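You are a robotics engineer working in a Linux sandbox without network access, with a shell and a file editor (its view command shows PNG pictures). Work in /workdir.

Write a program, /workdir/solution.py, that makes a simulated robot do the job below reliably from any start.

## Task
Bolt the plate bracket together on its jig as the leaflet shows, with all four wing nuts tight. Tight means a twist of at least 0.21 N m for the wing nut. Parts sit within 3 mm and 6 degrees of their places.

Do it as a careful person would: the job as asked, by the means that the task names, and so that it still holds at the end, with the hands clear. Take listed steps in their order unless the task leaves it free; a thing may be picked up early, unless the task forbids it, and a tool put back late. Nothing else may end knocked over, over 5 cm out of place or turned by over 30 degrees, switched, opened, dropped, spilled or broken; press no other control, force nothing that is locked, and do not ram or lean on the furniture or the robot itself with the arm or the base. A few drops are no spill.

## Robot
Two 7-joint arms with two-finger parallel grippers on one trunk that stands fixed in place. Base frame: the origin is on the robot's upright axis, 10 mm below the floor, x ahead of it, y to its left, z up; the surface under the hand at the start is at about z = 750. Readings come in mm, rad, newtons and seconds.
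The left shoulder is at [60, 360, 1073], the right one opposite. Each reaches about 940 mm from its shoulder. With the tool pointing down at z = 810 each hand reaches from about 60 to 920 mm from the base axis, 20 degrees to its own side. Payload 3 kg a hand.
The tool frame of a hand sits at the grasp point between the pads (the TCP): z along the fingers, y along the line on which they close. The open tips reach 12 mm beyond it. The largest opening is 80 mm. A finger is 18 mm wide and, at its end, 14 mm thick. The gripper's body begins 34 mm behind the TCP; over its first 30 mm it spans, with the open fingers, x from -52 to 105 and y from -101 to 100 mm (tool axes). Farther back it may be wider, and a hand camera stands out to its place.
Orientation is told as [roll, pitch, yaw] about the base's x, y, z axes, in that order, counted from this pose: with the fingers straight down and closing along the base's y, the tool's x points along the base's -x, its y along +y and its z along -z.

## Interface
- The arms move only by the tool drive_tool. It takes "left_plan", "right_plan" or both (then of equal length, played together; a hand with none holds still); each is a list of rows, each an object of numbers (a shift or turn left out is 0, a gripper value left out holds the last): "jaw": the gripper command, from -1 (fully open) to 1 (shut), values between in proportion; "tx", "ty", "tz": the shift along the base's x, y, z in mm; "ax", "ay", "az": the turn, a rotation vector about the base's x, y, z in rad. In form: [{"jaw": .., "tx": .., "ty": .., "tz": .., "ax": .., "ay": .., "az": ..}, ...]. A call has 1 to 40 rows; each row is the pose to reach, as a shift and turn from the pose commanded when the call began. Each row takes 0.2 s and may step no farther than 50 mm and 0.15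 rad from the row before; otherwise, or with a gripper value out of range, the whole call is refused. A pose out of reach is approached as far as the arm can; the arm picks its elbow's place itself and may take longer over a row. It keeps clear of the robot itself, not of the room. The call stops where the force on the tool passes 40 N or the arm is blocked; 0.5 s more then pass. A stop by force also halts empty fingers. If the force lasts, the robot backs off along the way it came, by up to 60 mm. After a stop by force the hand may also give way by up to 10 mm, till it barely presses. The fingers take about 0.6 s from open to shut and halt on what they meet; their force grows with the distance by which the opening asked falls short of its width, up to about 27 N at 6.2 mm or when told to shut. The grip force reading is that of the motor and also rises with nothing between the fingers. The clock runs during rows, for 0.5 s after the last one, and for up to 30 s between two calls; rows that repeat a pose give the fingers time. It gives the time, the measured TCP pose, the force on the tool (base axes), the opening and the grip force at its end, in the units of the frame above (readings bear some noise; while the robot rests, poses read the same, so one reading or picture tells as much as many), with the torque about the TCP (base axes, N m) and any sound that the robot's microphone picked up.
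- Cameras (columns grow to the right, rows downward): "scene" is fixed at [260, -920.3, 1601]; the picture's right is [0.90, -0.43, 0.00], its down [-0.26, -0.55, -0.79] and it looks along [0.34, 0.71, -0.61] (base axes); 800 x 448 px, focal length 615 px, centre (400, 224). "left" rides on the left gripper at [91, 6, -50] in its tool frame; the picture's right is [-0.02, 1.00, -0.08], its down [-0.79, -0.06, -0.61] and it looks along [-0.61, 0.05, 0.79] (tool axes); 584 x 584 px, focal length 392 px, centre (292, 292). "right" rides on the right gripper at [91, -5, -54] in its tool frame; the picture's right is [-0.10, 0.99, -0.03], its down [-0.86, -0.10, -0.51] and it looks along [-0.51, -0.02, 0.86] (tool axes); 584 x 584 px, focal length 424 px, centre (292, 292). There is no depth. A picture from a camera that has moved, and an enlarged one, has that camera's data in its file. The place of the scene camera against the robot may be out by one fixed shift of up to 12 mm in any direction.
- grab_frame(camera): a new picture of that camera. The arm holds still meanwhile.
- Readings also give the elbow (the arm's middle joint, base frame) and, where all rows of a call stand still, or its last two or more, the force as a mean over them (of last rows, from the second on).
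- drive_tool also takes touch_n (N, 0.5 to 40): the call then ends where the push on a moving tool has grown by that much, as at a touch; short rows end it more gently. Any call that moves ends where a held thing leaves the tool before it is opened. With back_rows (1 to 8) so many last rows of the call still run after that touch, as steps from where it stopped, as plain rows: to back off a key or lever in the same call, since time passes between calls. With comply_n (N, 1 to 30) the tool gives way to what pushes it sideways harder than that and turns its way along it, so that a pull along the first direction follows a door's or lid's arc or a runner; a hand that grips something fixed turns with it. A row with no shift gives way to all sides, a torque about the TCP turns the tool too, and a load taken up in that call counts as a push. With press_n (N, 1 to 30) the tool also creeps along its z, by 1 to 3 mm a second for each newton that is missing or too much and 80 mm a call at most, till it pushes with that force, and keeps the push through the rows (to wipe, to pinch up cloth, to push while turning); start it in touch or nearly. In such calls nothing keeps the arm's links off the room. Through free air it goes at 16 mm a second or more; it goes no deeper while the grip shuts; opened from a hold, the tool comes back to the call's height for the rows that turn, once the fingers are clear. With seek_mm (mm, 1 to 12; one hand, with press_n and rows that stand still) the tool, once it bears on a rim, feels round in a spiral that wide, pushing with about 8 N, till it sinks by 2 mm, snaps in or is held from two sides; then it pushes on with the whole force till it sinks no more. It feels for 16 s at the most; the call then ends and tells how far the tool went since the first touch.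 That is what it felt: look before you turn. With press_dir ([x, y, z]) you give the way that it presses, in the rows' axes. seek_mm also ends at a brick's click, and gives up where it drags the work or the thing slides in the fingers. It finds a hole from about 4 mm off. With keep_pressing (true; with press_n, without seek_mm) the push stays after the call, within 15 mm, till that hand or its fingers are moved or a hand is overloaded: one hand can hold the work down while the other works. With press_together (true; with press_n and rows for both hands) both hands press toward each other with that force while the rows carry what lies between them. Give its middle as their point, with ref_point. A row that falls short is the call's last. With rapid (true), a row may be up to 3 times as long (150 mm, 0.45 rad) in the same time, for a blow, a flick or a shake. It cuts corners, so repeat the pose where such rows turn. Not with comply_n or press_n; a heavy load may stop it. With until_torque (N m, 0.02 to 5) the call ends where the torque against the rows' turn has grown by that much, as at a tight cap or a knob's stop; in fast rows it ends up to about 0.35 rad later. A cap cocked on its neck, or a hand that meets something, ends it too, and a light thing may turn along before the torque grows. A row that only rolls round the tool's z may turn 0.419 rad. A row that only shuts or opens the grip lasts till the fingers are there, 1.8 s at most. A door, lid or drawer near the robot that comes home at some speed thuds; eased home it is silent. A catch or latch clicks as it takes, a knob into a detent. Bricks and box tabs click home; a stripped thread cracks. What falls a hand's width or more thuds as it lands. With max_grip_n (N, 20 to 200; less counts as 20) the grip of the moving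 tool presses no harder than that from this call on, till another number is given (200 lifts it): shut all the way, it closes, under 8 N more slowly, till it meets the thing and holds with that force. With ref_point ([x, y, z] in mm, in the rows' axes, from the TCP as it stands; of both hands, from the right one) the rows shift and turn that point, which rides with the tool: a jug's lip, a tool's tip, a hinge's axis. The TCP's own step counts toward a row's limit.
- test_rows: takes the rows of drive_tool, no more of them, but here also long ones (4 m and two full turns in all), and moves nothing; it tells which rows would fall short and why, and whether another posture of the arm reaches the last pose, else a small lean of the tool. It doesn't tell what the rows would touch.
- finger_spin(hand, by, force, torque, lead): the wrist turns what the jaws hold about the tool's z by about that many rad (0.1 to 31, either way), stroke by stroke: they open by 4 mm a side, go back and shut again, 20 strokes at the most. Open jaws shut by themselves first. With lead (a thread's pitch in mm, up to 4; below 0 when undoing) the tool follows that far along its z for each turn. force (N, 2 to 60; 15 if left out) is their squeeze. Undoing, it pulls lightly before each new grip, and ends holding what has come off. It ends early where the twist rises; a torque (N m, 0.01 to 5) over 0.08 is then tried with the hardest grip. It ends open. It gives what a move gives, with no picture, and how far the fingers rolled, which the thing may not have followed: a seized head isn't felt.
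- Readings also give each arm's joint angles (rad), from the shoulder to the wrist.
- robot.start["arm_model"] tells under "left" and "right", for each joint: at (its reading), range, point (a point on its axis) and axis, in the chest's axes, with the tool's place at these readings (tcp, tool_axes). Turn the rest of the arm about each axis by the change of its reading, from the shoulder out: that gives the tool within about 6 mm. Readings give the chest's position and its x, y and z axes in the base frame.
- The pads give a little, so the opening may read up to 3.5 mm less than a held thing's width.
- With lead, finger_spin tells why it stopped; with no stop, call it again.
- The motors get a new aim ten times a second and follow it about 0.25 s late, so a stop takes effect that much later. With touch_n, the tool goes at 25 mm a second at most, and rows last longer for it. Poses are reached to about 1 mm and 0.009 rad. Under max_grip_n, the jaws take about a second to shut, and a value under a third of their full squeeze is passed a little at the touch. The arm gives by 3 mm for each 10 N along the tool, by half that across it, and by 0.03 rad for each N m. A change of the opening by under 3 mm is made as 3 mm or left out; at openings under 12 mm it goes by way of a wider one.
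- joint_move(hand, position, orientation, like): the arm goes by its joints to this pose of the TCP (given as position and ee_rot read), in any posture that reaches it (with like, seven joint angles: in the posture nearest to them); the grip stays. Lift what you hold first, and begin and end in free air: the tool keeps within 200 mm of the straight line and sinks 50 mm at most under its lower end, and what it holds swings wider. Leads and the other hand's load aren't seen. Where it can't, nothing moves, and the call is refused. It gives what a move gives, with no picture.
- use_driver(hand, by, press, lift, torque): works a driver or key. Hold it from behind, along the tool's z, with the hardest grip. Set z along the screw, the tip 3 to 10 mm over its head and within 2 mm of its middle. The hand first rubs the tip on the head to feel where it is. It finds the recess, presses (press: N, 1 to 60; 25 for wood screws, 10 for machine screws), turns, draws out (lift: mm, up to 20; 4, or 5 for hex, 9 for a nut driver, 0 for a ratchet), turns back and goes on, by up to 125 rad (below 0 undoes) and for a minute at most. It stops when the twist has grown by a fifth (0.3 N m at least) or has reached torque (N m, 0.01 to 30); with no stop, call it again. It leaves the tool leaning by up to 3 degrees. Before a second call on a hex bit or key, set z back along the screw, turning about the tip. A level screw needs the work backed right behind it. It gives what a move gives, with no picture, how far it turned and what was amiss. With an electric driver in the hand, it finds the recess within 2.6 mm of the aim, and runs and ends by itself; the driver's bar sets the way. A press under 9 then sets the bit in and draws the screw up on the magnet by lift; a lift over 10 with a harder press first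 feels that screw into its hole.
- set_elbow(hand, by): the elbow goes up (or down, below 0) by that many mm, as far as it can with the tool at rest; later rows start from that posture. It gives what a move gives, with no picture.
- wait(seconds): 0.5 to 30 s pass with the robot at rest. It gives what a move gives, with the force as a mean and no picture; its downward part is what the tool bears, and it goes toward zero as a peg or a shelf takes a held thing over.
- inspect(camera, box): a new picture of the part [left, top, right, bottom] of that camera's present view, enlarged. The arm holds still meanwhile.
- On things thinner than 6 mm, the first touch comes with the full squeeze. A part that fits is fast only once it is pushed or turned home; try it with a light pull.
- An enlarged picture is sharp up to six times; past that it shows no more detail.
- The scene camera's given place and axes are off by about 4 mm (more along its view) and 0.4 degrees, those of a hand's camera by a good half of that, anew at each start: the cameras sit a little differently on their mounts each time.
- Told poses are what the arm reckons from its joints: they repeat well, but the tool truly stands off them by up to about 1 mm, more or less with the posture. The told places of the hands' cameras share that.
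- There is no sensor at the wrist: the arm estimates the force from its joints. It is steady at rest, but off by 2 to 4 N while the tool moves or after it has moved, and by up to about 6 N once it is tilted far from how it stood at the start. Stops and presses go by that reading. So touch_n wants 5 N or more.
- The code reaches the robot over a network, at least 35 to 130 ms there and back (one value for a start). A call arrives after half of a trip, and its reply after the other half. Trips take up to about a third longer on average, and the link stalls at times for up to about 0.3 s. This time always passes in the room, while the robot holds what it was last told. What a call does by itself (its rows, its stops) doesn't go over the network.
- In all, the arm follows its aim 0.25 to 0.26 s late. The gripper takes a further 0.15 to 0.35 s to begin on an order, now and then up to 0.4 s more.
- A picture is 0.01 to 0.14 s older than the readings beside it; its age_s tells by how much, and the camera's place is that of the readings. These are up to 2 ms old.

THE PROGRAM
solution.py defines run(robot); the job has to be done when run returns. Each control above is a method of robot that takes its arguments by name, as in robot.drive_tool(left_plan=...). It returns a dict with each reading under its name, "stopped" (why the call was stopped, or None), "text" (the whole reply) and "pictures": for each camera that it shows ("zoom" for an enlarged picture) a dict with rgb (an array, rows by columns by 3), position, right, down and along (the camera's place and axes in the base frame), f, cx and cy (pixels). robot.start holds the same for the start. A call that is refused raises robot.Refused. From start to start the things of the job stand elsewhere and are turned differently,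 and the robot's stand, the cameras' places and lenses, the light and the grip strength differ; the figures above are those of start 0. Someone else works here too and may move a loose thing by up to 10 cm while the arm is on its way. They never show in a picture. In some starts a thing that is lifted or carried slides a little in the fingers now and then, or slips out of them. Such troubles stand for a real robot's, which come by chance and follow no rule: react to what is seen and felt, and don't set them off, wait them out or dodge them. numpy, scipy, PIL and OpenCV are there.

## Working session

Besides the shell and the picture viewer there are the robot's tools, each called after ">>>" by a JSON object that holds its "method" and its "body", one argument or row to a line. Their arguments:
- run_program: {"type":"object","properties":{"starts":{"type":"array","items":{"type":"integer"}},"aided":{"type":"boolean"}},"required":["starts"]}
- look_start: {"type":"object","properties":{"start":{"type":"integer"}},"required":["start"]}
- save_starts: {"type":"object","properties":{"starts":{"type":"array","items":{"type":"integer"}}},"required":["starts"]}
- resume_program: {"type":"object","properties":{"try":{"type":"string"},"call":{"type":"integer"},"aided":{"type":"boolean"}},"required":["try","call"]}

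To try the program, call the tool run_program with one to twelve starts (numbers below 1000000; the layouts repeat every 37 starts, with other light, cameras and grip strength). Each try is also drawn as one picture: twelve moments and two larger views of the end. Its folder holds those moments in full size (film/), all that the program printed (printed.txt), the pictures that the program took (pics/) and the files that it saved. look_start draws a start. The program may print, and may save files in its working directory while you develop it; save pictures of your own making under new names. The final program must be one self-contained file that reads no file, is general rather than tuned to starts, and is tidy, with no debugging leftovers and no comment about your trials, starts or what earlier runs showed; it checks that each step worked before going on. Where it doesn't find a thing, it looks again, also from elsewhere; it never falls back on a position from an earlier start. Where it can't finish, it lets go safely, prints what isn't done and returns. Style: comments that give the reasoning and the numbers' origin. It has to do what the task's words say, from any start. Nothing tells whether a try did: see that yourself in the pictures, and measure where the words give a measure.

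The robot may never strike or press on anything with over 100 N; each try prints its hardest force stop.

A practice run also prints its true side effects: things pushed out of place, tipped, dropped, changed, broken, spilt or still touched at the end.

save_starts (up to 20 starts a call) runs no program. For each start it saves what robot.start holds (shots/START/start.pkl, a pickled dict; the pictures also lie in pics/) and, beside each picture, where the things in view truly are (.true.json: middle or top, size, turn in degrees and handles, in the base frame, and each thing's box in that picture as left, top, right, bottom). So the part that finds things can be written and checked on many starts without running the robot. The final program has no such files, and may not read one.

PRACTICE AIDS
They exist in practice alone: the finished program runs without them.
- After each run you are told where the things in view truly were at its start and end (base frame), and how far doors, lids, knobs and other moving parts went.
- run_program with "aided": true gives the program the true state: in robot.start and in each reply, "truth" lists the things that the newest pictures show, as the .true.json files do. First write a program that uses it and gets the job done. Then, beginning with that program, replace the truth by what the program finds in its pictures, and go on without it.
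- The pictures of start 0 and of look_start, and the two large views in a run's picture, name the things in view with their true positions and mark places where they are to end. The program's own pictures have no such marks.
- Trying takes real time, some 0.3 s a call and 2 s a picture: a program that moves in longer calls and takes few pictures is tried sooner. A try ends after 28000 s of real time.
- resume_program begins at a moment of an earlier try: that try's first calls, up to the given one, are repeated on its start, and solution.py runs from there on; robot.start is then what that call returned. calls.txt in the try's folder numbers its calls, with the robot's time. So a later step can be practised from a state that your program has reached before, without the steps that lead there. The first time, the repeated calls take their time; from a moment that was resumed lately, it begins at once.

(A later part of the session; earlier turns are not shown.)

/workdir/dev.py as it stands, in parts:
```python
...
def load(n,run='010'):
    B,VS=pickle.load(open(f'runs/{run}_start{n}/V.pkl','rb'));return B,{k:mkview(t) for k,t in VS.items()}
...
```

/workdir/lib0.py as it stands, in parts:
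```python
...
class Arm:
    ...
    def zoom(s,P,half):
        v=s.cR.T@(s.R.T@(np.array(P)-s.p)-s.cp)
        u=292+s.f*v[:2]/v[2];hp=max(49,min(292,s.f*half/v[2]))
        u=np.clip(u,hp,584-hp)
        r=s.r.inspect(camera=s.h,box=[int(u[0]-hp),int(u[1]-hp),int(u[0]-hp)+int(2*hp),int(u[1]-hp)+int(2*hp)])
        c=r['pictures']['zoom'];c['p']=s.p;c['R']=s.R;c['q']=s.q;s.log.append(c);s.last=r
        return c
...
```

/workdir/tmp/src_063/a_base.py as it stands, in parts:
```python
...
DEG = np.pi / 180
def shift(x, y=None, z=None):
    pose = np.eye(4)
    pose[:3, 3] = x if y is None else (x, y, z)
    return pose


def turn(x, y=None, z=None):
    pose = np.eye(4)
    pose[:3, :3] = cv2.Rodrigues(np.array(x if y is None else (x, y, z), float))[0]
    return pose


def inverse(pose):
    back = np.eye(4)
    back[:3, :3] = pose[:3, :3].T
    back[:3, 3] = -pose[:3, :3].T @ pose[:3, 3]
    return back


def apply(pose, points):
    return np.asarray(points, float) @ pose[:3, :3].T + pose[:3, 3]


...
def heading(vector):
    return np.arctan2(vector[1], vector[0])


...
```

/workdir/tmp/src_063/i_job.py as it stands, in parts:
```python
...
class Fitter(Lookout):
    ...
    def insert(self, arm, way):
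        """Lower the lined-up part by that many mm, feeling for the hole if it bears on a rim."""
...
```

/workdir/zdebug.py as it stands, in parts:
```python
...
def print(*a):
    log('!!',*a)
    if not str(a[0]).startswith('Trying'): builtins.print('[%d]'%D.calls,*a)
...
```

View /workdir/tmp/m.jpg

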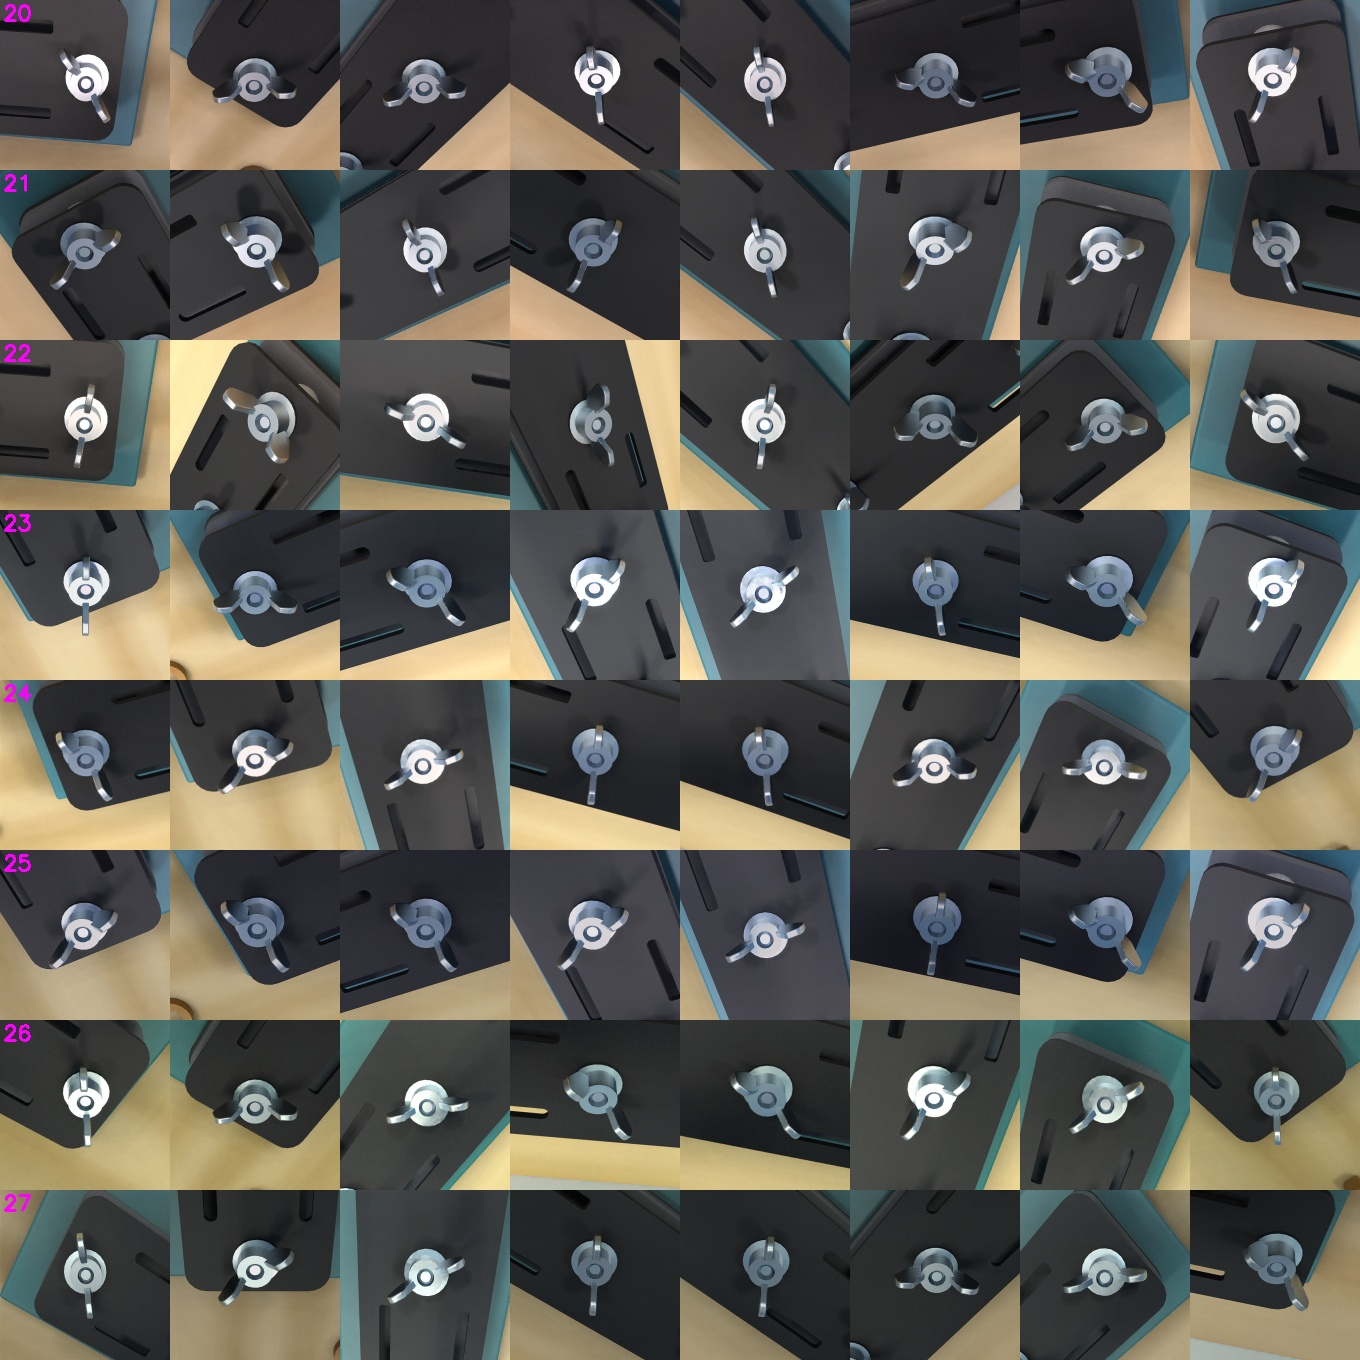

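View /workdir/runs/066_start23/film.png

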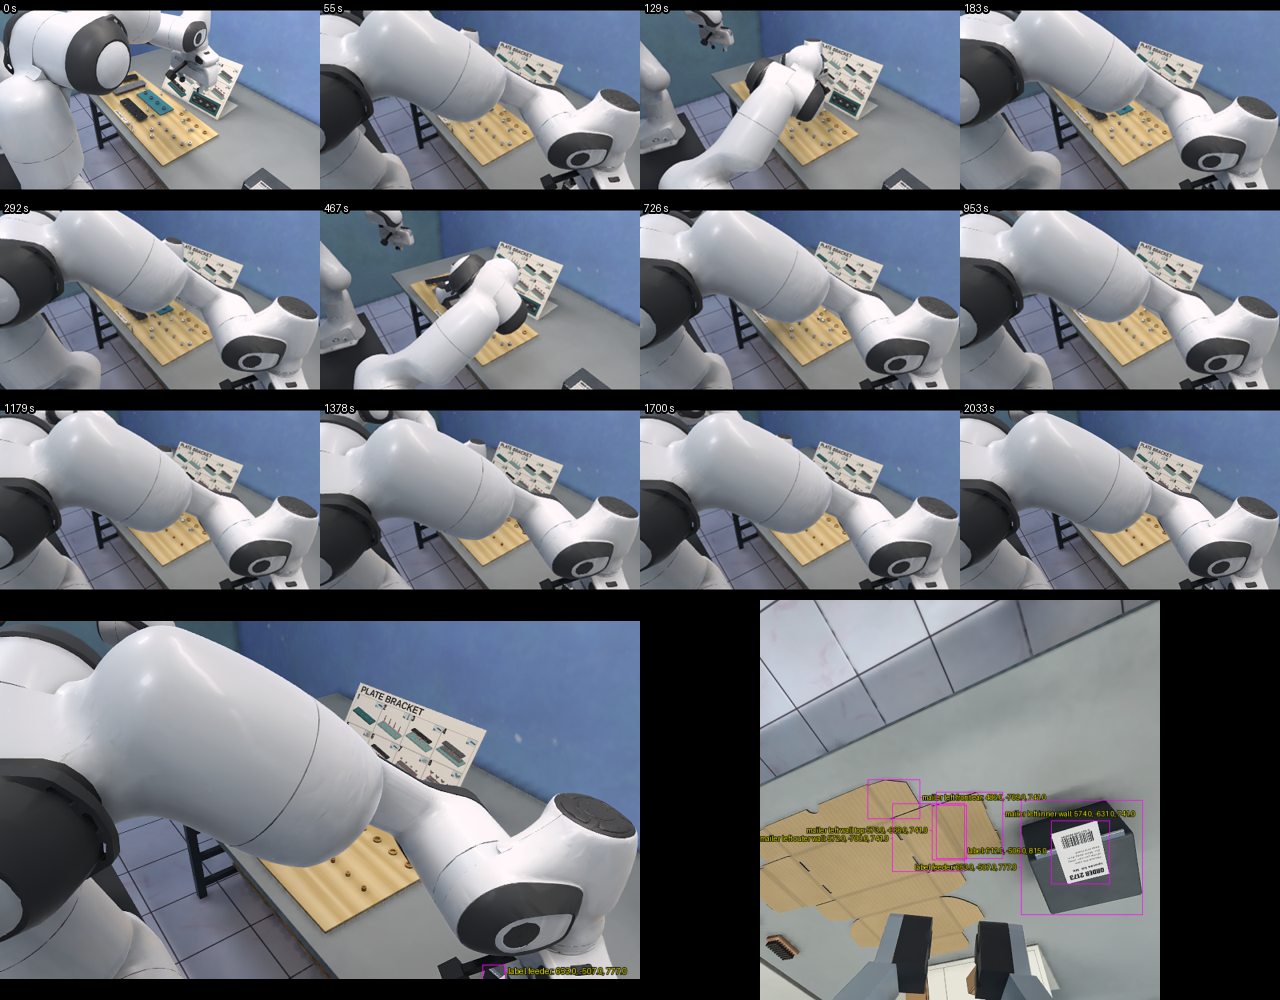

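>>> {"method": "run_program", "body": {
  "starts": [28,29,30,31,32,33,34,35,36]
}}

```text
start 28: the program ran to its end; ended at 1955 s after 975 calls; force stops 0; side effects: none; picture: runs/067_start28/film.png
truly, at the start (base frame, mm): slim bracket plate middle [540.0, 338.0, 765.0], turned 95.0 degrees; grey felt liner middle [621.0, 545.0, 766.0], turned 6.0 degrees; slim bracket plate middle [606.0, 661.0, 765.0], turned -20.0 degrees; long bolt middle [469.0, 247.0, 769.0], turned 63.0 degrees; white spacer middle [712.0, 48.0, 757.0], turned -110.0 degrees; wide washer middle [606.0, 174.0, 760.0], turned 95.0 degrees; long bolt middle [542.0, 57.0, 769.0], turned -169.0 degrees; white spacer middle [619.0, 235.0, 757.0], turned -101.0 degrees; wide washer middle [612.0, 116.0, 760.0], turned 83.0 degrees; long bolt middle [492.0, -47.0, 769.0], turned -119.0 degrees; white spacer middle [737.0, 401.0, 757.0], turned -83.0 degrees; wide washer middle [618.0, 57.0, 760.0], turned 102.0 degrees; long bolt middle [554.0, 175.0, 769.0], turned 100.0 degrees; white spacer middle [765.0, 250.0, 757.0], turned -95.0 degrees; wide washer middle [623.0, 1.0, 760.0], turned -106.0 degrees; wing nut middle [476.0, 212.0, 756.0], turned -41.0 degrees
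truly, at the end (base frame, mm): slim bracket plate middle [674.0, 350.0, 773.0], turned 95.0 degrees; grey felt liner middle [674.0, 351.0, 777.0], turned -84.0 degrees; slim bracket plate middle [675.0, 350.0, 797.0], turned -84.0 degrees; long bolt middle [677.0, 321.0, 787.0], turned 25.0 degrees; white spacer middle [665.0, 440.0, 787.0], turned -70.0 degrees; wide washer middle [683.0, 261.0, 799.0], turned 59.0 degrees; white spacer middle [683.0, 261.0, 787.0], turned -98.0 degrees; wide washer middle [678.0, 321.0, 799.0], turned 111.0 degrees; long bolt middle [666.0, 440.0, 787.0], turned -157.0 degrees; white spacer middle [671.0, 381.0, 787.0], turned -68.0 degrees; long bolt middle [683.0, 261.0, 787.0], turned 83.0 degrees; white spacer middle [678.0, 321.0, 787.0], turned -54.0 degrees; wide washer middle [666.0, 440.0, 799.0], turned -69.0 degrees; wing nut middle [683.0, 261.0, 808.0], turned -154.0 degrees; wing nut middle [677.0, 321.0, 808.0], turned -165.0 degrees; wing nut middle [672.0, 381.0, 808.0], turned -136.0 degrees
Trying again: the bolt didn't go down onto its seat.
Trying again: the bolt has slid in the fingers.
Trying again: the right arm was stopped on its way: stopped in row 5 (right hand): the held thing left the tool; the commanded pose is now the measured one.
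Trying again: the right arm was stopped on its way: stopped in row 11 (right hand): the held thing left the tool; the commanded pose is now the measured one.
The bracket is bolted together, with all four wing nuts tight.

start 29: the program ran to its end; ended at 8064 s after 2741 calls; force stops 1, the hardest at 40 N; side effects: pb nut0 on the floor; picture: runs/067_start29/film.png
truly, at the start (base frame, mm): slim bracket plate middle [486.0, 253.0, 768.0], turned -86.0 degrees; grey felt liner middle [567.0, 462.0, 769.0], turned 174.0 degrees; slim bracket plate middle [553.0, 567.0, 768.0], turned 169.0 degrees; long bolt middle [644.0, 51.0, 772.0], turned 132.0 degrees; white spacer middle [400.0, 74.0, 755.0], turned -55.0 degrees; wide washer middle [551.0, 88.0, 764.0], turned 104.0 degrees; long bolt middle [759.0, 217.0, 748.0], turned 141.0 degrees; white spacer middle [432.0, -95.0, 761.0], turned 77.0 degrees; wide washer middle [555.0, 29.0, 764.0], turned -72.0 degrees; long bolt middle [458.0, 116.0, 772.0], turned 26.0 degrees; white spacer middle [727.0, 124.0, 761.0], turned 143.0 degrees; wide washer middle [560.0, -27.0, 764.0], turned 78.0 degrees; long bolt middle [512.0, 44.0, 772.0], turned 174.0 degrees; white spacer middle [498.0, -127.0, 761.0], turned 86.0 degrees; wide washer middle [564.0, -85.0, 764.0], turned -84.0 degrees; wing nut middle [696.0, 255.0, 759.0], turned -73.0 degrees
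truly, at the end (base frame, mm): 
Trying again: the bolt has slid in the fingers.
Trying again: the bolt has slid in the fingers.
Trying again: the left arm was stopped on its way: stopped in row 5 (left hand): the held thing left the tool; the commanded pose is now the measured one.
Trying again: the right arm was stopped on its way: stopped in row 26 (right hand): the held thing left the tool; the commanded pose is now the measured one.
Trying again: no wing nut was found that can be taken.
Trying again: no wing nut was found that can be taken.
Trying again: no wing nut was found that can be taken.
Trying again: no wing nut was found that can be taken.
Trying again: no wing nut was found that can be taken.
Trying again: no wing nut was found that can be taken.
Trying again: no wing nut was found that can be taken.
Trying again: no wing nut was found that can be taken.
Trying again: no wing nut was found that can be taken.
Trying again: no wing nut was found that can be taken.
Trying again: no wing nut was found that can be taken.
Trying again: no wing nut was found that can be taken.
Trying again: no wing nut was found that can be taken.
Trying again: no wing nut was found that can be taken.
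Trying again: no wing nut was found that can be taken.
Trying again: no wing nut was found that can be taken.
Trying again: no wing nut was found that can be taken.
Trying again: no wing nut was found that can be taken.
Not finished: too many tries have failed. Parts still to fit: {'wing nut': 1}. Wing nuts tight: 0 of 4.

start 30: the program ran to its end; ended at 5267 s after 2135 calls; force stops 0; side effects: none; picture: runs/067_start30/film.png
truly, at the start (base frame, mm): slim bracket plate middle [505.0, 119.0, 759.0], turned 91.0 degrees; grey felt liner middle [590.0, 322.0, 760.0], turned 171.0 degrees; slim bracket plate middle [594.0, 439.0, 759.0], turned 12.0 degrees; long bolt middle [562.0, -264.0, 763.0], turned 59.0 degrees; white spacer middle [649.0, -175.0, 751.0], turned 44.0 degrees; wide washer middle [558.0, -45.0, 754.0], turned 107.0 degrees; long bolt middle [519.0, -273.0, 754.0], turned 50.0 degrees; white spacer middle [438.0, 25.0, 751.0], turned -156.0 degrees; wide washer middle [559.0, -103.0, 754.0], turned -66.0 degrees; long bolt middle [463.0, -93.0, 763.0], turned -163.0 degrees; white spacer middle [435.0, -99.0, 751.0], turned -108.0 degrees; wide washer middle [560.0, -161.0, 754.0], turned 87.0 degrees; long bolt middle [390.0, -164.0, 738.0], turned -88.0 degrees; white spacer middle [646.0, -78.0, 751.0], turned 99.0 degrees; wide washer middle [562.0, -219.0, 754.0], turned -78.0 degrees; wing nut middle [734.0, 56.0, 750.0], turned -8.0 degrees
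truly, at the end (base frame, mm): slim bracket plate middle [505.0, 119.0, 759.0], turned 91.0 degrees; grey felt liner middle [590.0, 322.0, 760.0], turned 171.0 degrees; slim bracket plate middle [594.0, 439.0, 759.0], turned 12.0 degrees; long bolt middle [640.0, 97.0, 781.0], turned 31.0 degrees; white spacer middle [649.0, -175.0, 751.0], turned 44.0 degrees; wide washer middle [558.0, -45.0, 754.0], turned 107.0 degrees; long bolt middle [638.0, 157.0, 781.0], turned 31.0 degrees; white spacer middle [438.0, 25.0, 751.0], turned -156.0 degrees; wide washer middle [559.0, -103.0, 754.0], turned -66.0 degrees; long bolt middle [641.0, 37.0, 781.0], turned 151.0 degrees; white spacer middle [435.0, -99.0, 751.0], turned -108.0 degrees; wide washer middle [560.0, -161.0, 754.0], turned 87.0 degrees; long bolt middle [390.0, -164.0, 738.0], turned -88.0 degrees; white spacer middle [646.0, -78.0, 751.0], turned 99.0 degrees; wide washer middle [562.0, -219.0, 754.0], turned -78.0 degrees; wing nut middle [736.0, 55.0, 749.0], turned -8.0 degrees
Trying again: the bolt has slid in the fingers.
Trying again: the bolt has slid in the fingers.
Trying again: no bolt was found that can be taken.
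Trying again: no bolt was found that can be taken.
Trying again: no bolt was found that can be taken.
Trying again: no bolt was found that can be taken.
Trying again: no bolt was found that can be taken.
Trying again: no bolt was found that can be taken.
Trying again: no bolt was found that can be taken.
Trying again: no bolt was found that can be taken.
Trying again: no bolt was found that can be taken.
Trying again: no bolt was found that can be taken.
Trying again: no bolt was found that can be taken.
Trying again: no bolt was found that can be taken.
Trying again: no bolt was found that can be taken.
Trying again: no bolt was found that can be taken.
Trying again: no bolt was found that can be taken.
Trying again: no bolt was found that can be taken.
Trying again: no bolt was found that can be taken.
Trying again: no bolt was found that can be taken.
Trying again: no bolt was found that can be taken.
Trying again: no bolt was found that can be taken.
Not finished: too many tries have failed. Parts still to fit: {'bolt': 1, 'plate': 2, 'liner': 1, 'spacer': 4, 'washer': 4, 'wing nut': 4}. Wing nuts tight: 0 of 4.

start 31: the program ran to its end; ended at 1914 s after 916 calls; force stops 0; side effects: none; picture: runs/067_start31/film.png
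truly, at the start (base frame, mm): slim bracket plate middle [496.0, 177.0, 765.0], turned 92.0 degrees; grey felt liner middle [594.0, 382.0, 766.0], turned 1.0 degrees; slim bracket plate middle [586.0, 495.0, 765.0], turned -167.0 degrees; long bolt middle [681.0, -148.0, 769.0], turned 117.0 degrees; white spacer middle [737.0, -41.0, 757.0], turned 35.0 degrees; wide washer middle [550.0, 11.0, 760.0], turned 78.0 degrees; long bolt middle [480.0, -171.0, 769.0], turned 5.0 degrees; white spacer middle [550.0, 64.0, 757.0], turned -27.0 degrees; wide washer middle [551.0, -47.0, 760.0], turned -95.0 degrees; long bolt middle [611.0, -18.0, 769.0], turned 99.0 degrees; white spacer middle [708.0, 125.0, 757.0], turned 7.0 degrees; wide washer middle [551.0, -106.0, 760.0], turned 101.0 degrees; long bolt middle [688.0, -82.0, 769.0], turned 93.0 degrees; white spacer middle [440.0, -187.0, 757.0], turned 25.0 degrees; wide washer middle [552.0, -163.0, 760.0], turned 94.0 degrees; wing nut middle [451.0, 62.0, 756.0], turned -43.0 degrees
truly, at the end (base frame, mm): slim bracket plate middle [632.0, 183.0, 773.0], turned 91.0 degrees; grey felt liner middle [632.0, 182.0, 776.0], turned -89.0 degrees; slim bracket plate middle [632.0, 182.0, 796.0], turned 91.0 degrees; long bolt middle [631.0, 272.0, 787.0], turned 79.0 degrees; white spacer middle [634.0, 92.0, 787.0], turned 1.0 degrees; wide washer middle [630.0, 272.0, 799.0], turned 142.0 degrees; wing nut middle [634.0, 92.0, 808.0], turned -164.0 degrees; wing nut middle [631.0, 272.0, 808.0], turned -137.0 degrees; wing nut middle [632.0, 212.0, 808.0], turned -168.0 degrees; wing nut middle [633.0, 152.0, 808.0], turned -173.0 degrees; label middle [588.0, -534.0, 815.0], turned -89.0 degrees; mailer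 left inner wall middle [554.0, -660.0, 742.0], turned to 0.0 degrees (shut 90.0, open 0.0); label feeder middle [629.0, -533.0, 778.0], turned -89.0 degrees; mailer left wall top middle [555.0, -694.0, 742.0], turned to 0.0 degrees (shut 90.0, open 0.0); mailer left front ear middle [469.0, -740.0, 742.0], turned to -0.0 degrees (shut 90.0, open 0.0); mailer left outer wall middle [555.0, -729.0, 742.0], turned to -0.0 degrees (shut 90.0, open 0.0)
truly, parts that move: mailer left inner wall turns from 90 (shut) to 0 (open) degrees: 0 at the start, 0 to 0 on the way, 0 at the end; mailer left wall top turns from 90 (shut) to 0 (open) degrees: 0 at the start, 0 to 0 on the way, 0 at the end; mailer left front ear turns from 90 (shut) to 0 (open) degrees: -0 at the start, -0 to -0 on the way, -0 at the end; mailer left outer wall turns from 90 (shut) to 0 (open) degrees: -0 at the start, -0 to -0 on the way, -0 at the end
Trying again: the bolt has slid in the fingers.
The bracket is bolted together, with all four wing nuts tight.

start 32: the program ran to its end; ended at 2209 s after 1079 calls; force stops 0; side effects: none; picture: runs/067_start32/film.png
truly, at the start (base frame, mm): slim bracket plate middle [584.0, 251.0, 759.0], turned 88.0 degrees; grey felt liner middle [687.0, 450.0, 760.0], turned -155.0 degrees; slim bracket plate middle [692.0, 559.0, 759.0], turned 2.0 degrees; long bolt middle [789.0, 249.0, 763.0], turned -67.0 degrees; white spacer middle [520.0, 245.0, 752.0], turned 121.0 degrees; wide washer middle [630.0, 81.0, 754.0], turned 86.0 degrees; long bolt middle [525.0, -117.0, 763.0], turned 78.0 degrees; white spacer middle [682.0, 15.0, 752.0], turned -135.0 degrees; wide washer middle [628.0, 22.0, 754.0], turned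 -71.0 degrees; long bolt middle [620.0, 120.0, 763.0], turned 35.0 degrees; white spacer middle [507.0, -56.0, 752.0], turned -98.0 degrees; wide washer middle [626.0, -37.0, 754.0], turned -96.0 degrees; long bolt middle [813.0, -74.0, 763.0], turned 48.0 degrees; white spacer middle [764.0, -123.0, 752.0], turned 34.0 degrees; wide washer middle [625.0, -94.0, 754.0], turned -75.0 degrees; wing nut middle [791.0, 60.0, 750.0], turned 79.0 degrees
truly, at the end (base frame, mm): slim bracket plate middle [720.0, 247.0, 767.0], turned 88.0 degrees; grey felt liner middle [719.0, 247.0, 771.0], turned -91.0 degrees; slim bracket plate middle [720.0, 247.0, 791.0], turned -91.0 degrees; long bolt middle [717.0, 157.0, 781.0], turned -104.0 degrees; white spacer middle [717.0, 157.0, 781.0], turned 118.0 degrees; wide washer middle [720.0, 277.0, 793.0], turned 106.0 degrees; white spacer middle [719.0, 218.0, 781.0], turned -116.0 degrees; wide washer middle [722.0, 338.0, 793.0], turned -167.0 degrees; long bolt middle [719.0, 217.0, 781.0], turned 18.0 degrees; long bolt middle [722.0, 337.0, 781.0], turned 16.0 degrees; white spacer middle [722.0, 337.0, 781.0], turned 62.0 degrees; wing nut middle [721.0, 277.0, 802.0], turned -149.0 degrees; wing nut middle [722.0, 337.0, 802.0], turned -111.0 degrees; wing nut middle [719.0, 217.0, 802.0], turned -92.0 degrees; wing nut middle [717.0, 157.0, 802.0], turned -121.0 degrees; mailer left front ear middle [517.0, -667.0, 736.0], turned to -0.0 degrees (shut 90.0, open 0.0)
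truly, parts that move: mailer left front ear turns from 90 (shut) to 0 (open) degrees: -0 at the start, -0 to -0 on the way, -0 at the end
Trying again: the bolt has slid in the fingers.
Trying again: the wing nut isn't as it was seen.
The bracket is bolted together, with all four wing nuts tight.

start 33: the program ran to its end; ended at 1742 s after 863 calls; force stops 0; side effects: none; picture: runs/067_start33/film.png
truly, at the start (base frame, mm): slim bracket plate middle [611.0, 213.0, 764.0], turned 93.0 degrees; grey felt liner middle [696.0, 418.0, 765.0], turned 169.0 degrees; slim bracket plate middle [693.0, 530.0, 764.0], turned 158.0 degrees; long bolt middle [555.0, -9.0, 768.0], turned 164.0 degrees; white spacer middle [526.0, 190.0, 756.0], turned 106.0 degrees; wide washer middle [672.0, 49.0, 759.0], turned 95.0 degrees; long bolt middle [623.0, -146.0, 768.0], turned 165.0 degrees; white spacer middle [841.0, 29.0, 756.0], turned 84.0 degrees; wide washer middle [675.0, -9.0, 759.0], turned -69.0 degrees; long bolt middle [865.0, 160.0, 759.0], turned 151.0 degrees; white spacer middle [681.0, -170.0, 756.0], turned 3.0 degrees; wide washer middle [679.0, -67.0, 759.0], turned -104.0 degrees; long bolt middle [847.0, -35.0, 768.0], turned -66.0 degrees; white spacer middle [864.0, -132.0, 756.0], turned -9.0 degrees; wide washer middle [682.0, -125.0, 759.0], turned 76.0 degrees; wing nut middle [704.0, 11.0, 755.0], turned 119.0 degrees
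truly, at the end (base frame, mm): slim bracket plate middle [747.0, 223.0, 772.0], turned 94.0 degrees; grey felt liner middle [747.0, 223.0, 776.0], turned 94.0 degrees; slim bracket plate middle [747.0, 223.0, 796.0], turned 94.0 degrees; white spacer middle [753.0, 133.0, 786.0], turned 109.0 degrees; wide washer middle [753.0, 134.0, 798.0], turned 111.0 degrees; long bolt middle [746.0, 253.0, 786.0], turned -158.0 degrees; long bolt middle [742.0, 313.0, 786.0], turned -98.0 degrees; wide washer middle [742.0, 313.0, 798.0], turned 109.0 degrees; wing nut middle [742.0, 313.0, 807.0], turned -140.0 degrees; wing nut middle [749.0, 193.0, 807.0], turned -149.0 degrees; wing nut middle [746.0, 253.0, 807.0], turned -110.0 degrees; wing nut middle [752.0, 133.0, 807.0], turned -121.0 degrees; mailer left front ear middle [624.0, -705.0, 741.0], turned to -0.0 degrees (shut 90.0, open 0.0); label middle [734.0, -494.0, 815.0], turned -87.0 degrees; mailer left inner wall middle [706.0, -621.0, 741.0], turned to 0.0 degrees (shut 90.0, open 0.0); mailer left wall top middle [708.0, -656.0, 741.0], turned to 0.0 degrees (shut 90.0, open 0.0)
truly, parts that move: mailer left front ear turns from 90 (shut) to 0 (open) degrees: -0 at the start, -0 to -0 on the way, -0 at the end; mailer left inner wall turns from 90 (shut) to 0 (open) degrees: 0 at the start, 0 to 0 on the way, 0 at the end; mailer left wall top turns from 90 (shut) to 0 (open) degrees: 0 at the start, 0 to 0 on the way, 0 at the end
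The bracket is bolted together, with all four wing nuts tight.

start 34: the program ran to its end; ended at 1616 s after 851 calls; force stops 0; side effects: none; picture: runs/067_start34/film.png
truly, at the start (base frame, mm): slim bracket plate middle [583.0, 290.0, 769.0], turned 92.0 degrees; grey felt liner middle [668.0, 493.0, 770.0], turned -177.0 degrees; slim bracket plate middle [664.0, 602.0, 769.0], turned 176.0 degrees; long bolt middle [813.0, 196.0, 773.0], turned -157.0 degrees; white spacer middle [498.0, 276.0, 761.0], turned -51.0 degrees; wide washer middle [639.0, 122.0, 764.0], turned 75.0 degrees; long bolt middle [551.0, -51.0, 773.0], turned -129.0 degrees; white spacer middle [793.0, 413.0, 761.0], turned -144.0 degrees; wide washer middle [642.0, 64.0, 764.0], turned -82.0 degrees; long bolt middle [787.0, 242.0, 773.0], turned -40.0 degrees; white spacer middle [822.0, 293.0, 761.0], turned 12.0 degrees; wide washer middle [643.0, 6.0, 764.0], turned -107.0 degrees; long bolt middle [763.0, 110.0, 773.0], turned 107.0 degrees; white spacer middle [518.0, 189.0, 761.0], turned -155.0 degrees; wide washer middle [645.0, -52.0, 764.0], turned -94.0 degrees; wing nut middle [541.0, 99.0, 760.0], turned 88.0 degrees
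truly, at the end (base frame, mm): slim bracket plate middle [718.0, 296.0, 777.0], turned 92.0 degrees; grey felt liner middle [718.0, 295.0, 781.0], turned 92.0 degrees; slim bracket plate middle [718.0, 295.0, 801.0], turned 92.0 degrees; long bolt middle [715.0, 385.0, 791.0], turned 139.0 degrees; white spacer middle [719.0, 265.0, 791.0], turned -43.0 degrees; white spacer middle [721.0, 205.0, 791.0], turned -162.0 degrees; white spacer middle [714.0, 385.0, 791.0], turned 18.0 degrees; long bolt middle [719.0, 265.0, 791.0], turned 78.0 degrees; wide washer middle [714.0, 385.0, 803.0], turned -59.0 degrees; wing nut middle [721.0, 205.0, 812.0], turned -141.0 degrees; wing nut middle [715.0, 385.0, 812.0], turned 45.0 degrees; wing nut middle [717.0, 325.0, 812.0], turned -123.0 degrees; wing nut middle [719.0, 265.0, 812.0], turned -140.0 degrees; mailer left front ear middle [573.0, -631.0, 746.0], turned to -0.0 degrees (shut 90.0, open 0.0); mailer left wall top middle [658.0, -583.0, 746.0], turned to 0.0 degrees (shut 90.0, open 0.0); mailer left inner wall middle [657.0, -549.0, 746.0], turned to 0.0 degrees (shut 90.0, open 0.0)
truly, parts that move: mailer left front ear turns from 90 (shut) to 0 (open) degrees: -0 at the start, -0 to -0 on the way, -0 at the end; mailer left wall top turns from 90 (shut) to 0 (open) degrees: 0 at the start, 0 to 0 on the way, 0 at the end; mailer left inner wall turns from 90 (shut) to 0 (open) degrees: 0 at the start, 0 to 0 on the way, 0 at the end
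The bracket is bolted together, with all four wing nuts tight.

start 35: the program ran to its end; ended at 1919 s after 947 calls; force stops 0; side effects: none; picture: runs/067_start35/film.png
truly, at the start (base frame, mm): slim bracket plate middle [584.0, 110.0, 774.0], turned 88.0 degrees; grey felt liner middle [682.0, 310.0, 775.0], turned -13.0 degrees; slim bracket plate middle [686.0, 414.0, 774.0], turned -1.0 degrees; long bolt middle [823.0, -269.0, 769.0], turned -27.0 degrees; white spacer middle [813.0, -138.0, 766.0], turned 13.0 degrees; wide washer middle [629.0, -62.0, 769.0], turned -86.0 degrees; long bolt middle [663.0, -149.0, 778.0], turned -100.0 degrees; white spacer middle [801.0, 136.0, 766.0], turned -35.0 degrees; wide washer middle [628.0, -120.0, 769.0], turned 86.0 degrees; long bolt middle [714.0, -256.0, 778.0], turned 42.0 degrees; white spacer middle [565.0, -176.0, 766.0], turned 3.0 degrees; wide washer middle [627.0, -178.0, 769.0], turned 83.0 degrees; long bolt middle [572.0, -206.0, 778.0], turned -167.0 degrees; white spacer middle [800.0, 22.0, 766.0], turned 55.0 degrees; wide washer middle [625.0, -236.0, 769.0], turned -87.0 degrees; wing nut middle [581.0, 248.0, 765.0], turned 168.0 degrees
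truly, at the end (base frame, mm): slim bracket plate middle [719.0, 106.0, 782.0], turned 89.0 degrees; grey felt liner middle [719.0, 106.0, 786.0], turned -91.0 degrees; slim bracket plate middle [719.0, 107.0, 806.0], turned -91.0 degrees; long bolt middle [722.0, 196.0, 796.0], turned -44.0 degrees; white spacer middle [721.0, 196.0, 796.0], turned 27.0 degrees; wide washer middle [717.0, 16.0, 808.0], turned -76.0 degrees; white spacer middle [719.0, 76.0, 796.0], turned -29.0 degrees; white spacer middle [720.0, 136.0, 796.0], turned 60.0 degrees; wide washer middle [721.0, 196.0, 808.0], turned -62.0 degrees; wing nut middle [720.0, 136.0, 817.0], turned -128.0 degrees; wing nut middle [717.0, 16.0, 817.0], turned -162.0 degrees; wing nut middle [722.0, 196.0, 817.0], turned -158.0 degrees; wing nut middle [718.0, 76.0, 817.0], turned -156.0 degrees; label middle [647.0, -607.0, 825.0], turned -91.0 degrees; label feeder middle [687.0, -608.0, 787.0], turned -91.0 degrees; mailer left inner wall middle [608.0, -732.0, 751.0], turned to 0.0 degrees (shut 90.0, open 0.0)
truly, parts that move: mailer left inner wall turns from 90 (shut) to 0 (open) degrees: 0 at the start, 0 to 0 on the way, 0 at the end
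Trying again: no plate is where one was seen.
The bracket is bolted together, with all four wing nuts tight.

start 36: the program ran to its end; ended at 1919 s after 975 calls; force stops 0; side effects: none; picture: runs/067_start36/film.png
truly, at the start (base frame, mm): slim bracket plate middle [574.0, 150.0, 769.0], turned 83.0 degrees; grey felt liner middle [693.0, 342.0, 770.0], turned 156.0 degrees; slim bracket plate middle [707.0, 449.0, 769.0], turned -31.0 degrees; long bolt middle [454.0, -31.0, 764.0], turned 154.0 degrees; white spacer middle [438.0, -94.0, 753.0], turned -17.0 degrees; wide washer middle [604.0, -24.0, 765.0], turned -87.0 degrees; long bolt middle [505.0, -219.0, 773.0], turned 143.0 degrees; white spacer middle [605.0, -238.0, 762.0], turned 153.0 degrees; wide washer middle [597.0, -82.0, 765.0], turned 59.0 degrees; long bolt middle [667.0, -248.0, 773.0], turned -16.0 degrees; white spacer middle [536.0, 20.0, 762.0], turned 116.0 degrees; wide washer middle [590.0, -140.0, 765.0], turned 86.0 degrees; long bolt middle [413.0, -208.0, 749.0], turned 54.0 degrees; white spacer middle [768.0, 76.0, 762.0], turned -179.0 degrees; wide washer middle [585.0, -197.0, 765.0], turned 81.0 degrees; wing nut middle [663.0, -206.0, 760.0], turned -86.0 degrees
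truly, at the end (base frame, mm): slim bracket plate middle [708.0, 135.0, 777.0], turned 84.0 degrees; grey felt liner middle [708.0, 135.0, 781.0], turned 84.0 degrees; slim bracket plate middle [708.0, 135.0, 801.0], turned -96.0 degrees; wide washer middle [705.0, 105.0, 804.0], turned -67.0 degrees; wide washer middle [711.0, 165.0, 804.0], turned 72.0 degrees; long bolt middle [718.0, 224.0, 791.0], turned -49.0 degrees; white spacer middle [698.0, 46.0, 792.0], turned 117.0 degrees; white spacer middle [705.0, 106.0, 792.0], turned 166.0 degrees; wide washer middle [718.0, 224.0, 804.0], turned 117.0 degrees; wing nut middle [718.0, 224.0, 813.0], turned 37.0 degrees; wing nut middle [704.0, 105.0, 813.0], turned -124.0 degrees; wing nut middle [697.0, 45.0, 813.0], turned -147.0 degrees; label middle [571.0, -569.0, 820.0], turned -97.0 degrees; label feeder middle [611.0, -574.0, 782.0], turned -97.0 degrees; mailer left inner wall middle [521.0, -690.0, 746.0], turned to 0.0 degrees (shut 90.0, open 0.0); mailer left wall top middle [517.0, -724.0, 746.0], turned to 0.0 degrees (shut 90.0, open 0.0)
truly, parts that move: mailer left inner wall turns from 90 (shut) to 0 (open) degrees: 0 at the start, 0 to 0 on the way, 0 at the end; mailer left wall top turns from 90 (shut) to 0 (open) degrees: 0 at the start, 0 to 0 on the way, 0 at the end
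Trying again: the bolt has slid in the fingers.
Trying again: the fingers didn't take the spacer as planned.
Trying again: the spacer didn't go down onto its seat.
The bracket is bolted together, with all four wing nuts tight.
```

```bash
cd /workdir; sed -n 1,133p src/f_bench.py; sed -n 157,188p src/f_bench.py; grep -n "TABLE_EDGE\|TABLE_END" src/*.py | cut -c1-160; head -5 runs/067_start30/calls.txt | cut -c1-200
```

```text
# ---------------------------------------------------------------------------
# What lies where on the bench.
# ---------------------------------------------------------------------------

FRINGE = np.ones((11, 11), np.uint8)  # a known thing's edges may lie 5 px outside its outline
SHEET_FACE = grid(100, 4) * (0.25, 1, 1)  # points all over a sheet's underside


def drawn_in(points):
    """A part's points, moved 2 mm toward its middle as seen from above: it may touch what stands beside it."""
    return points - 2 * unit((points - points.mean(0)) * (1, 1, 0))


class Relief:
    """The height of the topmost thing over each square mm of the table."""

    SIZE = (1400, 2000)
    CORNER = np.array([0, -900])

    def __init__(self, table, things):
        self.heights = np.full(self.SIZE, table, np.float32)
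        self.widened = {0: self.heights}
        for shape, pose in things:
            for solid, (normals, offsets) in zip(shape.solids, shape.planes):
                outline = apply(pose, np.vstack(solid))[:, :2] - self.CORNER
                low = np.floor(outline.min(0)).astype(int)
                mask = np.zeros(np.ceil(outline.max(0)).astype(int) - low + 1, np.uint8)
                cv2.fillConvexPoly(mask, cv2.convexHull(np.round(outline - low)[:, ::-1].astype(np.int32)), 1)
                cells = np.argwhere(mask) + low
                normals = normals @ pose[:3, :3].T
                upper = normals[:, 2] > 0.2
                normals, offsets = normals[upper], offsets[upper] + normals[upper] @ pose[:3, 3]
                tops = ((offsets - (cells + self.CORNER) @ normals[:, :2].T) / normals[:, 2]).min(1)
                cells = tuple(np.clip(cells, 0, np.array(self.SIZE) - 1).T)
                self.heights[cells] = np.maximum(self.heights[cells], tops)

    def under(self, points, margin=0):
        """The greatest height within the margin (mm) of each point."""
        if margin not in self.widened:
            disc = cv2.getStructuringElement(cv2.MORPH_ELLIPSE, (2 * margin + 1,) * 2)
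            self.widened[margin] = cv2.dilate(self.heights, disc)
        cells = (np.asarray(points)[..., :2] - self.CORNER + 0.5).astype(int)
        return self.widened[margin].take(cells @ (self.SIZE[1], 1), mode="clip")

    def clearance(self, points, margin):
        return np.min(points[:, 2] - self.under(points, margin))

    def drop(self, points, eye):
        """One view leaves a thing's distance open: the shift along the line of sight that brings it
        to bear on what lies under its middle."""
        shifts = np.outer(np.arange(-70, 70, 0.5), unit(points.mean(0) - eye))
        moved = np.vstack([np.r_[points[:, :2].mean(0), points[:, 2].min()], points]) + shifts[:, None]
        sunk = moved[..., 2] < self.under(moved)
        free = np.flatnonzero(~sunk[:sunk[:, 0].argmax()].any(1))
        return shifts[free[-1]] if len(free) else np.zeros(3)

    def landed(self, shape, pose, eye):
        return shift(self.drop(drawn_in(apply(pose, shape.points[::5])), eye)) @ pose

    def laid(self, sheet_pose):
        """How a sheet comes to lie there: in the plane above all things that puts its middle lowest."""
        level = placed(turn(0, 0, heading(sheet_pose[:3, 1]) - np.pi / 2), sheet_pose[:3, 3])
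        heights = self.under(apply(level, SHEET_FACE))
        rise_x, rise_y, level[2, 3] = linprog(UP, -(SHEET_FACE + UP), -heights, bounds=(None, None)).x
        return level @ aligning(UP, (-rise_x, -rise_y, 1))


class Bench:
    def __init__(self, board, leaflet_pose):
        self.level, self.leaflet = board[2, 3], leaflet_pose
        self.loose, self.fitted = [], []
        self.last_loss, self.searched = apply(board, (-60, -400, 0)), False  # a search starts among the pegs
        self.fruitless = False  # the last search left a part unfound, so the next follows fainter clues
        self.lay_board(board)

    def lay_board(self, board):
        self.board = board
        self.fixtures = [(JIG, board), (LEAFLET, self.leaflet)] + [
            (shape, board @ pose) for shape, poses in ((PEG, PEGS), (WOOD_RING, WOOD_RINGS), (REST, RESTS))
            for pose in poses]
        self.bare = self.relief([])
        self.overhead = Relief(self.level + BRACKET_TOP, [(LEAFLET, self.leaflet)])

    def parts(self, without=None):
        return [part for part in self.loose + self.fitted if part is not without]

    def things(self, parts):
        return self.fixtures + [(part.shape, part.pose) for part in parts]

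    def relief(self, parts):
        return Relief(self.level + TABLE, [(BOARD, self.board)] + self.things(parts))

    def ground(self, without=None):
        """The relief of all that a part may lie on."""
        return self.relief([part for part in self.parts(without) if part.kind in SHEETS])

    def missing(self, kinds):
        return [kind for kind in kinds if sum(part.kind is kind for part in self.parts()) < kind.count]

    def topmost(self, part):
        """The part itself or, if it is a sheet that others have fallen onto, the highest of those."""
        back = inverse(part.pose)
        above = [other for other in self.loose if other is not part and part.kind in SHEETS and part.shape.hides(
            apply(back @ other.pose, other.shape.points), apply(back, part.middle - 1e4 * UP)).sum() > 5]
        return max(above, key=lambda other: (other.kind not in SHEETS, other.middle[2]), default=part)

    def beside(self, part, reach):
        """The loose parts within so many mm of a part, the nearest first."""
        gaps = {other: part.shape.distance(apply(inverse(part.pose) @ other.pose, other.shape.points)).min()
                for other in self.loose if other is not part}
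        return [other for other in sorted(gaps, key=gaps.get) if gaps[other] < reach]

    def skyline(self, part):
        """What a part is carried over. A small one goes low, so that it can't bounce far if it slips:
        over all that is known, and everywhere over a loose part's height, as someone may move one."""
        if part.kind in SHEETS:
            return self.overhead
        tallest = BOLT if len(self.fitted) < BOLT.count else NUT
        return Relief(self.level + tallest.height + 3, [(BRACKET, self.board)] + self.things(self.parts(part)))

    def on_table(self, points):
        x, y, _ = apply(inverse(self.board), points).T
        return (x > TABLE_EDGE) & (np.abs(y) < TABLE_END)

    def on_jig(self, part):
        x, y, _ = apply(inverse(self.board) @ part.pose, part.shape.points).T
        return np.any((np.abs(x) < 40) & (np.abs(y) < 115))

    def holds(self, part):
        """Whether a part is on the table, and not one of those drawn on the leaflet."""
        x, y, _ = apply(inverse(self.leaflet), part.middle)
        return self.on_table(part.middle) and (x < 0 or abs(y) > LEAFLET.corners[:, 1].max())

    def unexplained(self, view):
        """The view without the edges of the known things."""
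        known, label, lines = np.zeros((3, *view.rgb.shape[:2]), np.uint8)
        directions = np.round(view.edge_pixels[1] * 12 / np.pi).astype(int) % 12
        for shape, pose in [(BOARD, self.board)] + self.things(self.parts()) + view.screens:
            bears = shape in (BOARD, JIG, REST, PLATE.shape, LINER.shape)
            view.fill(known, shape.solids[bears:], pose)
            if bears:  # a part may lie on these and across their edges: only the edges that run their way are left out
                lines |= np.take_along_axis(view.traced(shape, pose, 3.5), directions[None], 0)[0]
        view.fill(label, [[LABEL]], self.board)
        if label.any():  # its print is black
            known |= label & (view.rgb.max(2) < 0.4 * np.percentile(view.rgb.max(2)[label > 0], 80))
        return view.masked(lines | cv2.dilate(known, FRINGE))

    def clue(self, view, examined):
        """The most marked new place where the view has edges of no known thing that run
        in more than one direction (shadows of long things run in one), or None."""
        edges = self.unexplained(view).strong_edges
        edges[edges] = self.on_table(view.on_level(np.argwhere(edges)[:, ::-1], self.level + TABLE))
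        scale = 1 / view.pixel_size(view.on_level(np.array(edges.shape) / 2, self.level))
        angle = view.edge_pixels[1]
        total, cosine, sine = (cv2.GaussianBlur((edges * weight).astype(np.float32), (0, 0), 7 * scale) * scale
                               for weight in (1, np.cos(2 * angle), np.sin(2 * angle)))
        crossing = total - np.hypot(cosine, sine)  # mm of edge for each square mm; a part has 0.06 or more
        crossing[crossing < 0.7 * cv2.dilate(crossing, np.ones((int(24 * scale),) * 2, np.uint8))] = 0
        for place in examined:
            cv2.circle(crossing, view.project(place).clip(-9999, 9999).astype(int).tolist(), int(17 * scale), 0, -1)
        place = view.on_level(cv2.minMaxLoc(crossing)[3], self.level + 8)
        if crossing.max() < (0.012 if self.fruitless else 0.025):
            return None
        return place + self.ground().drop(place[None] - 8 * UP, view.eye - 8 * UP)

src/c_kit.py:10:TABLE_EDGE = -255.0
src/c_kit.py:11:TABLE_END = 580.0
src/f_bench.py:123:        return (x > TABLE_EDGE) & (np.abs(y) < TABLE_END)
1 3.3 s drive_tool
2 5.1 s drive_tool
3 5.2 s inspect
4 14.6 s drive_tool
5 14.7 s inspect
```

>>> {"method": "save_starts", "body": {
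  "starts": [20,21,22,23,24,25,26,27,28,29,30,31,32,33,34,35,36]
}}

```text
shots/20: start.pkl, pics/000_scene.true.json, pics/000_right.true.json, pics/000_left.true.json
shots/21: start.pkl, pics/000_scene.true.json, pics/000_right.true.json, pics/000_left.true.json
shots/22: start.pkl, pics/000_scene.true.json, pics/000_right.true.json, pics/000_left.true.json
shots/23: start.pkl, pics/000_scene.true.json, pics/000_right.true.json, pics/000_left.true.json
shots/24: start.pkl, pics/000_scene.true.json, pics/000_right.true.json, pics/000_left.true.json
shots/25: start.pkl, pics/000_scene.true.json, pics/000_right.true.json, pics/000_left.true.json
shots/26: start.pkl, pics/000_scene.true.json, pics/000_right.true.json, pics/000_left.true.json
shots/27: start.pkl, pics/000_scene.true.json, pics/000_right.true.json, pics/000_left.true.json
shots/28: start.pkl, pics/000_scene.true.json, pics/000_right.true.json, pics/000_left.true.json
shots/29: start.pkl, pics/000_scene.true.json, pics/000_right.true.json, pics/000_left.true.json
shots/30: start.pkl, pics/000_scene.true.json, pics/000_right.true.json, pics/000_left.true.json
shots/31: start.pkl, pics/000_scene.true.json, pics/000_right.true.json, pics/000_left.true.json
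shots/32: start.pkl, pics/000_scene.true.json, pics/000_right.true.json, pics/000_left.true.json
shots/33: start.pkl, pics/000_scene.true.json, pics/000_right.true.json, pics/000_left.true.json
shots/34: start.pkl, pics/000_scene.true.json, pics/000_right.true.json, pics/000_left.true.json
shots/35: start.pkl, pics/000_scene.true.json, pics/000_right.true.json, pics/000_left.true.json
shots/36: start.pkl, pics/000_scene.true.json, pics/000_right.true.json, pics/000_left.true.json
```

```bash
cd /workdir && cat runs/067_start30/pics/$(ls runs/067_start30/pics | grep json | sort -n | sed -n 30p) | head -c 500; echo; grep -n "def camera_pose" -A8 src/d_view.py; cat >> dev.py <<'E'
class Pics:
    """pictures of a final-build run, with told cameras"""
    def __init__(s,name):
        s.files=sorted(glob.glob(f'/workdir/runs/{name}/pics/*zoom.json'),key=lambda f:int(os.path.basename(f).split('_')[0]))
        s.J=[json.load(open(f)) for f in s.files]
        s.calls=[int(l.split()[0]) for l in open(f'/workdir/runs/{name}/calls.txt') if 'inspect' in l]
E
python3 - <<'E'
import sys; sys.path.insert(0,'/workdir')
from dev import *
P=Pics('067_start30');print(len(P.files),len(P.calls))
# loose parts in the board frame, per layout
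for n in range(37):
    T={}
    for f in glob.glob(f'/workdir/shots/{n}/pics/*.true.json'):
        for t in json.load(open(f))['things']:
            if 'centre' in t: T[(t['name'],tuple(t['centre']))]=t
    W=np.array(sorted([t['centre'] for t in T.values() if 'washer' in t['name']],key=lambda c:-c[1]))
    if len(W)<4: print(n,'washers',len(W));continue
    a=heading(W[0]-W[3])-np.pi/2;B=shift(W.mean(0))@turn(0,0,a)@shift(86,257,-10.5)
    out=[(t['name'].split()[-1],apply(inverse(B),t['centre']).round().astype(int).tolist()) for t in T.values() if t['name'].split()[-1] in('bolt','spacer','nut')]
    print(n,B[:2,3].round(),round(a/DEG),len(out),' '.join('%s%s'%o for o in out if o[1][0]<-222 or o[1][0]>102 or abs(o[1][1])>388).replace(', ',','))
E
```

```text
{"position": [648.2, -54.4, 921.1], "right": [-0.9962, -0.0851, -0.0207], "down": [-0.0815, 0.8143, 0.5747], "along": [-0.032, 0.5741, -0.8181], "f": 1902.1, "cx": 267.1, "cy": 475.3, "age_s": 0.106}
18:def camera_pose(picture):
19-    left, _, right = np.linalg.svd(np.c_[picture["right"], picture["down"], picture["along"]])
20-    pose = shift(picture["position"])
21-    pose[:3, :3] = left @ right
22-    return pose
23-
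24-
25-class View:
26-    """A picture, its camera's pose and the (shape, pose) pairs known to block it."""
1149 1149
0 [797.  28.] -6 9 
1 [723. 194.] -2 9 bolt[112,-373,10]
2 [768. 246.] 6 9 spacer[17,-403,-2] nut[-94,-405,-4]
3 [711. 219.] -4 9 bolt[-233,-282,10] bolt[104,-55,20]
4 [736. 322.] 7 9 bolt[112,-122,10] spacer[-110,-400,-2]
5 [706. 249.] -2 9 bolt[104,-396,10] spacer[-223,-312,8]
6 [685. 208.] -2 9 
7 [802. 198.] 0 9 bolt[-72,-397,10]
8 [655.  55.] -6 9 bolt[113,-192,10] spacer[-249,-271,0] bolt[-70,-398,10] nut[-232,-197,-2]
9 [708.  92.] 0 9 bolt[103,-326,18] spacer[-225,-346,8]
10 [744. 143.] -3 9 
11 [750. 152.] 1 9 spacer[-223,-169,8] spacer[-235,-285,-2]
12 [634. 281.] 6 9 bolt[-233,-61,10]
13 [637. 157.] -1 9 bolt[127,-304,-6] spacer[104,-375,8] spacer[-235,-271,-2]
14 [660.  10.] -7 9 bolt[81,-399,10]
15 [670.  29.] -6 9 
16 [709. 154.] -2 9 
17 [735. 276.] 6 9 bolt[114,3,10]
18 [748. 145.] -6 9 
19 [646. 187.] -1 9 
20 [761. 161.] 3 9 spacer[-241,-257,-2]
21 [755.  11.] -6 9 
22 [789.  62.] -7 9 bolt[-234,-201,10]
23 [684. 207.] -1 9 bolt[-224,-141,20]
24 [736. 205.] 1 9 
25 [694.  89.] -4 9 spacer[-223,2,8]
26 [683. 245.] 4 9 
27 [663. 221.] 5 9 spacer[-243,-335,0] nut[-236,-288,-2]
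28 [675. 351.] 6 9 
29 [624. 264.] 4 9 spacer[-238,-173,2] bolt[131,-57,-6]
30 [640. 127.] 1 9 bolt[-87,-389,20] bolt[-130,-397,10] bolt[-256,-285,-6]
31 [634. 182.] 1 9 
32 [721. 247.] -2 9 
33 [748. 224.] 3 9 spacer[-224,-21,8] bolt[113,-70,10] spacer[-90,-389,8]
34 [719. 295.] 2 9 spacer[103,-5,8]
35 [719. 106.] -1 9 bolt[112,-372,10]
36 [708. 135.] -6 9 bolt[-234,-193,10] spacer[-243,-257,-2] bolt[-255,-373,-6]
```

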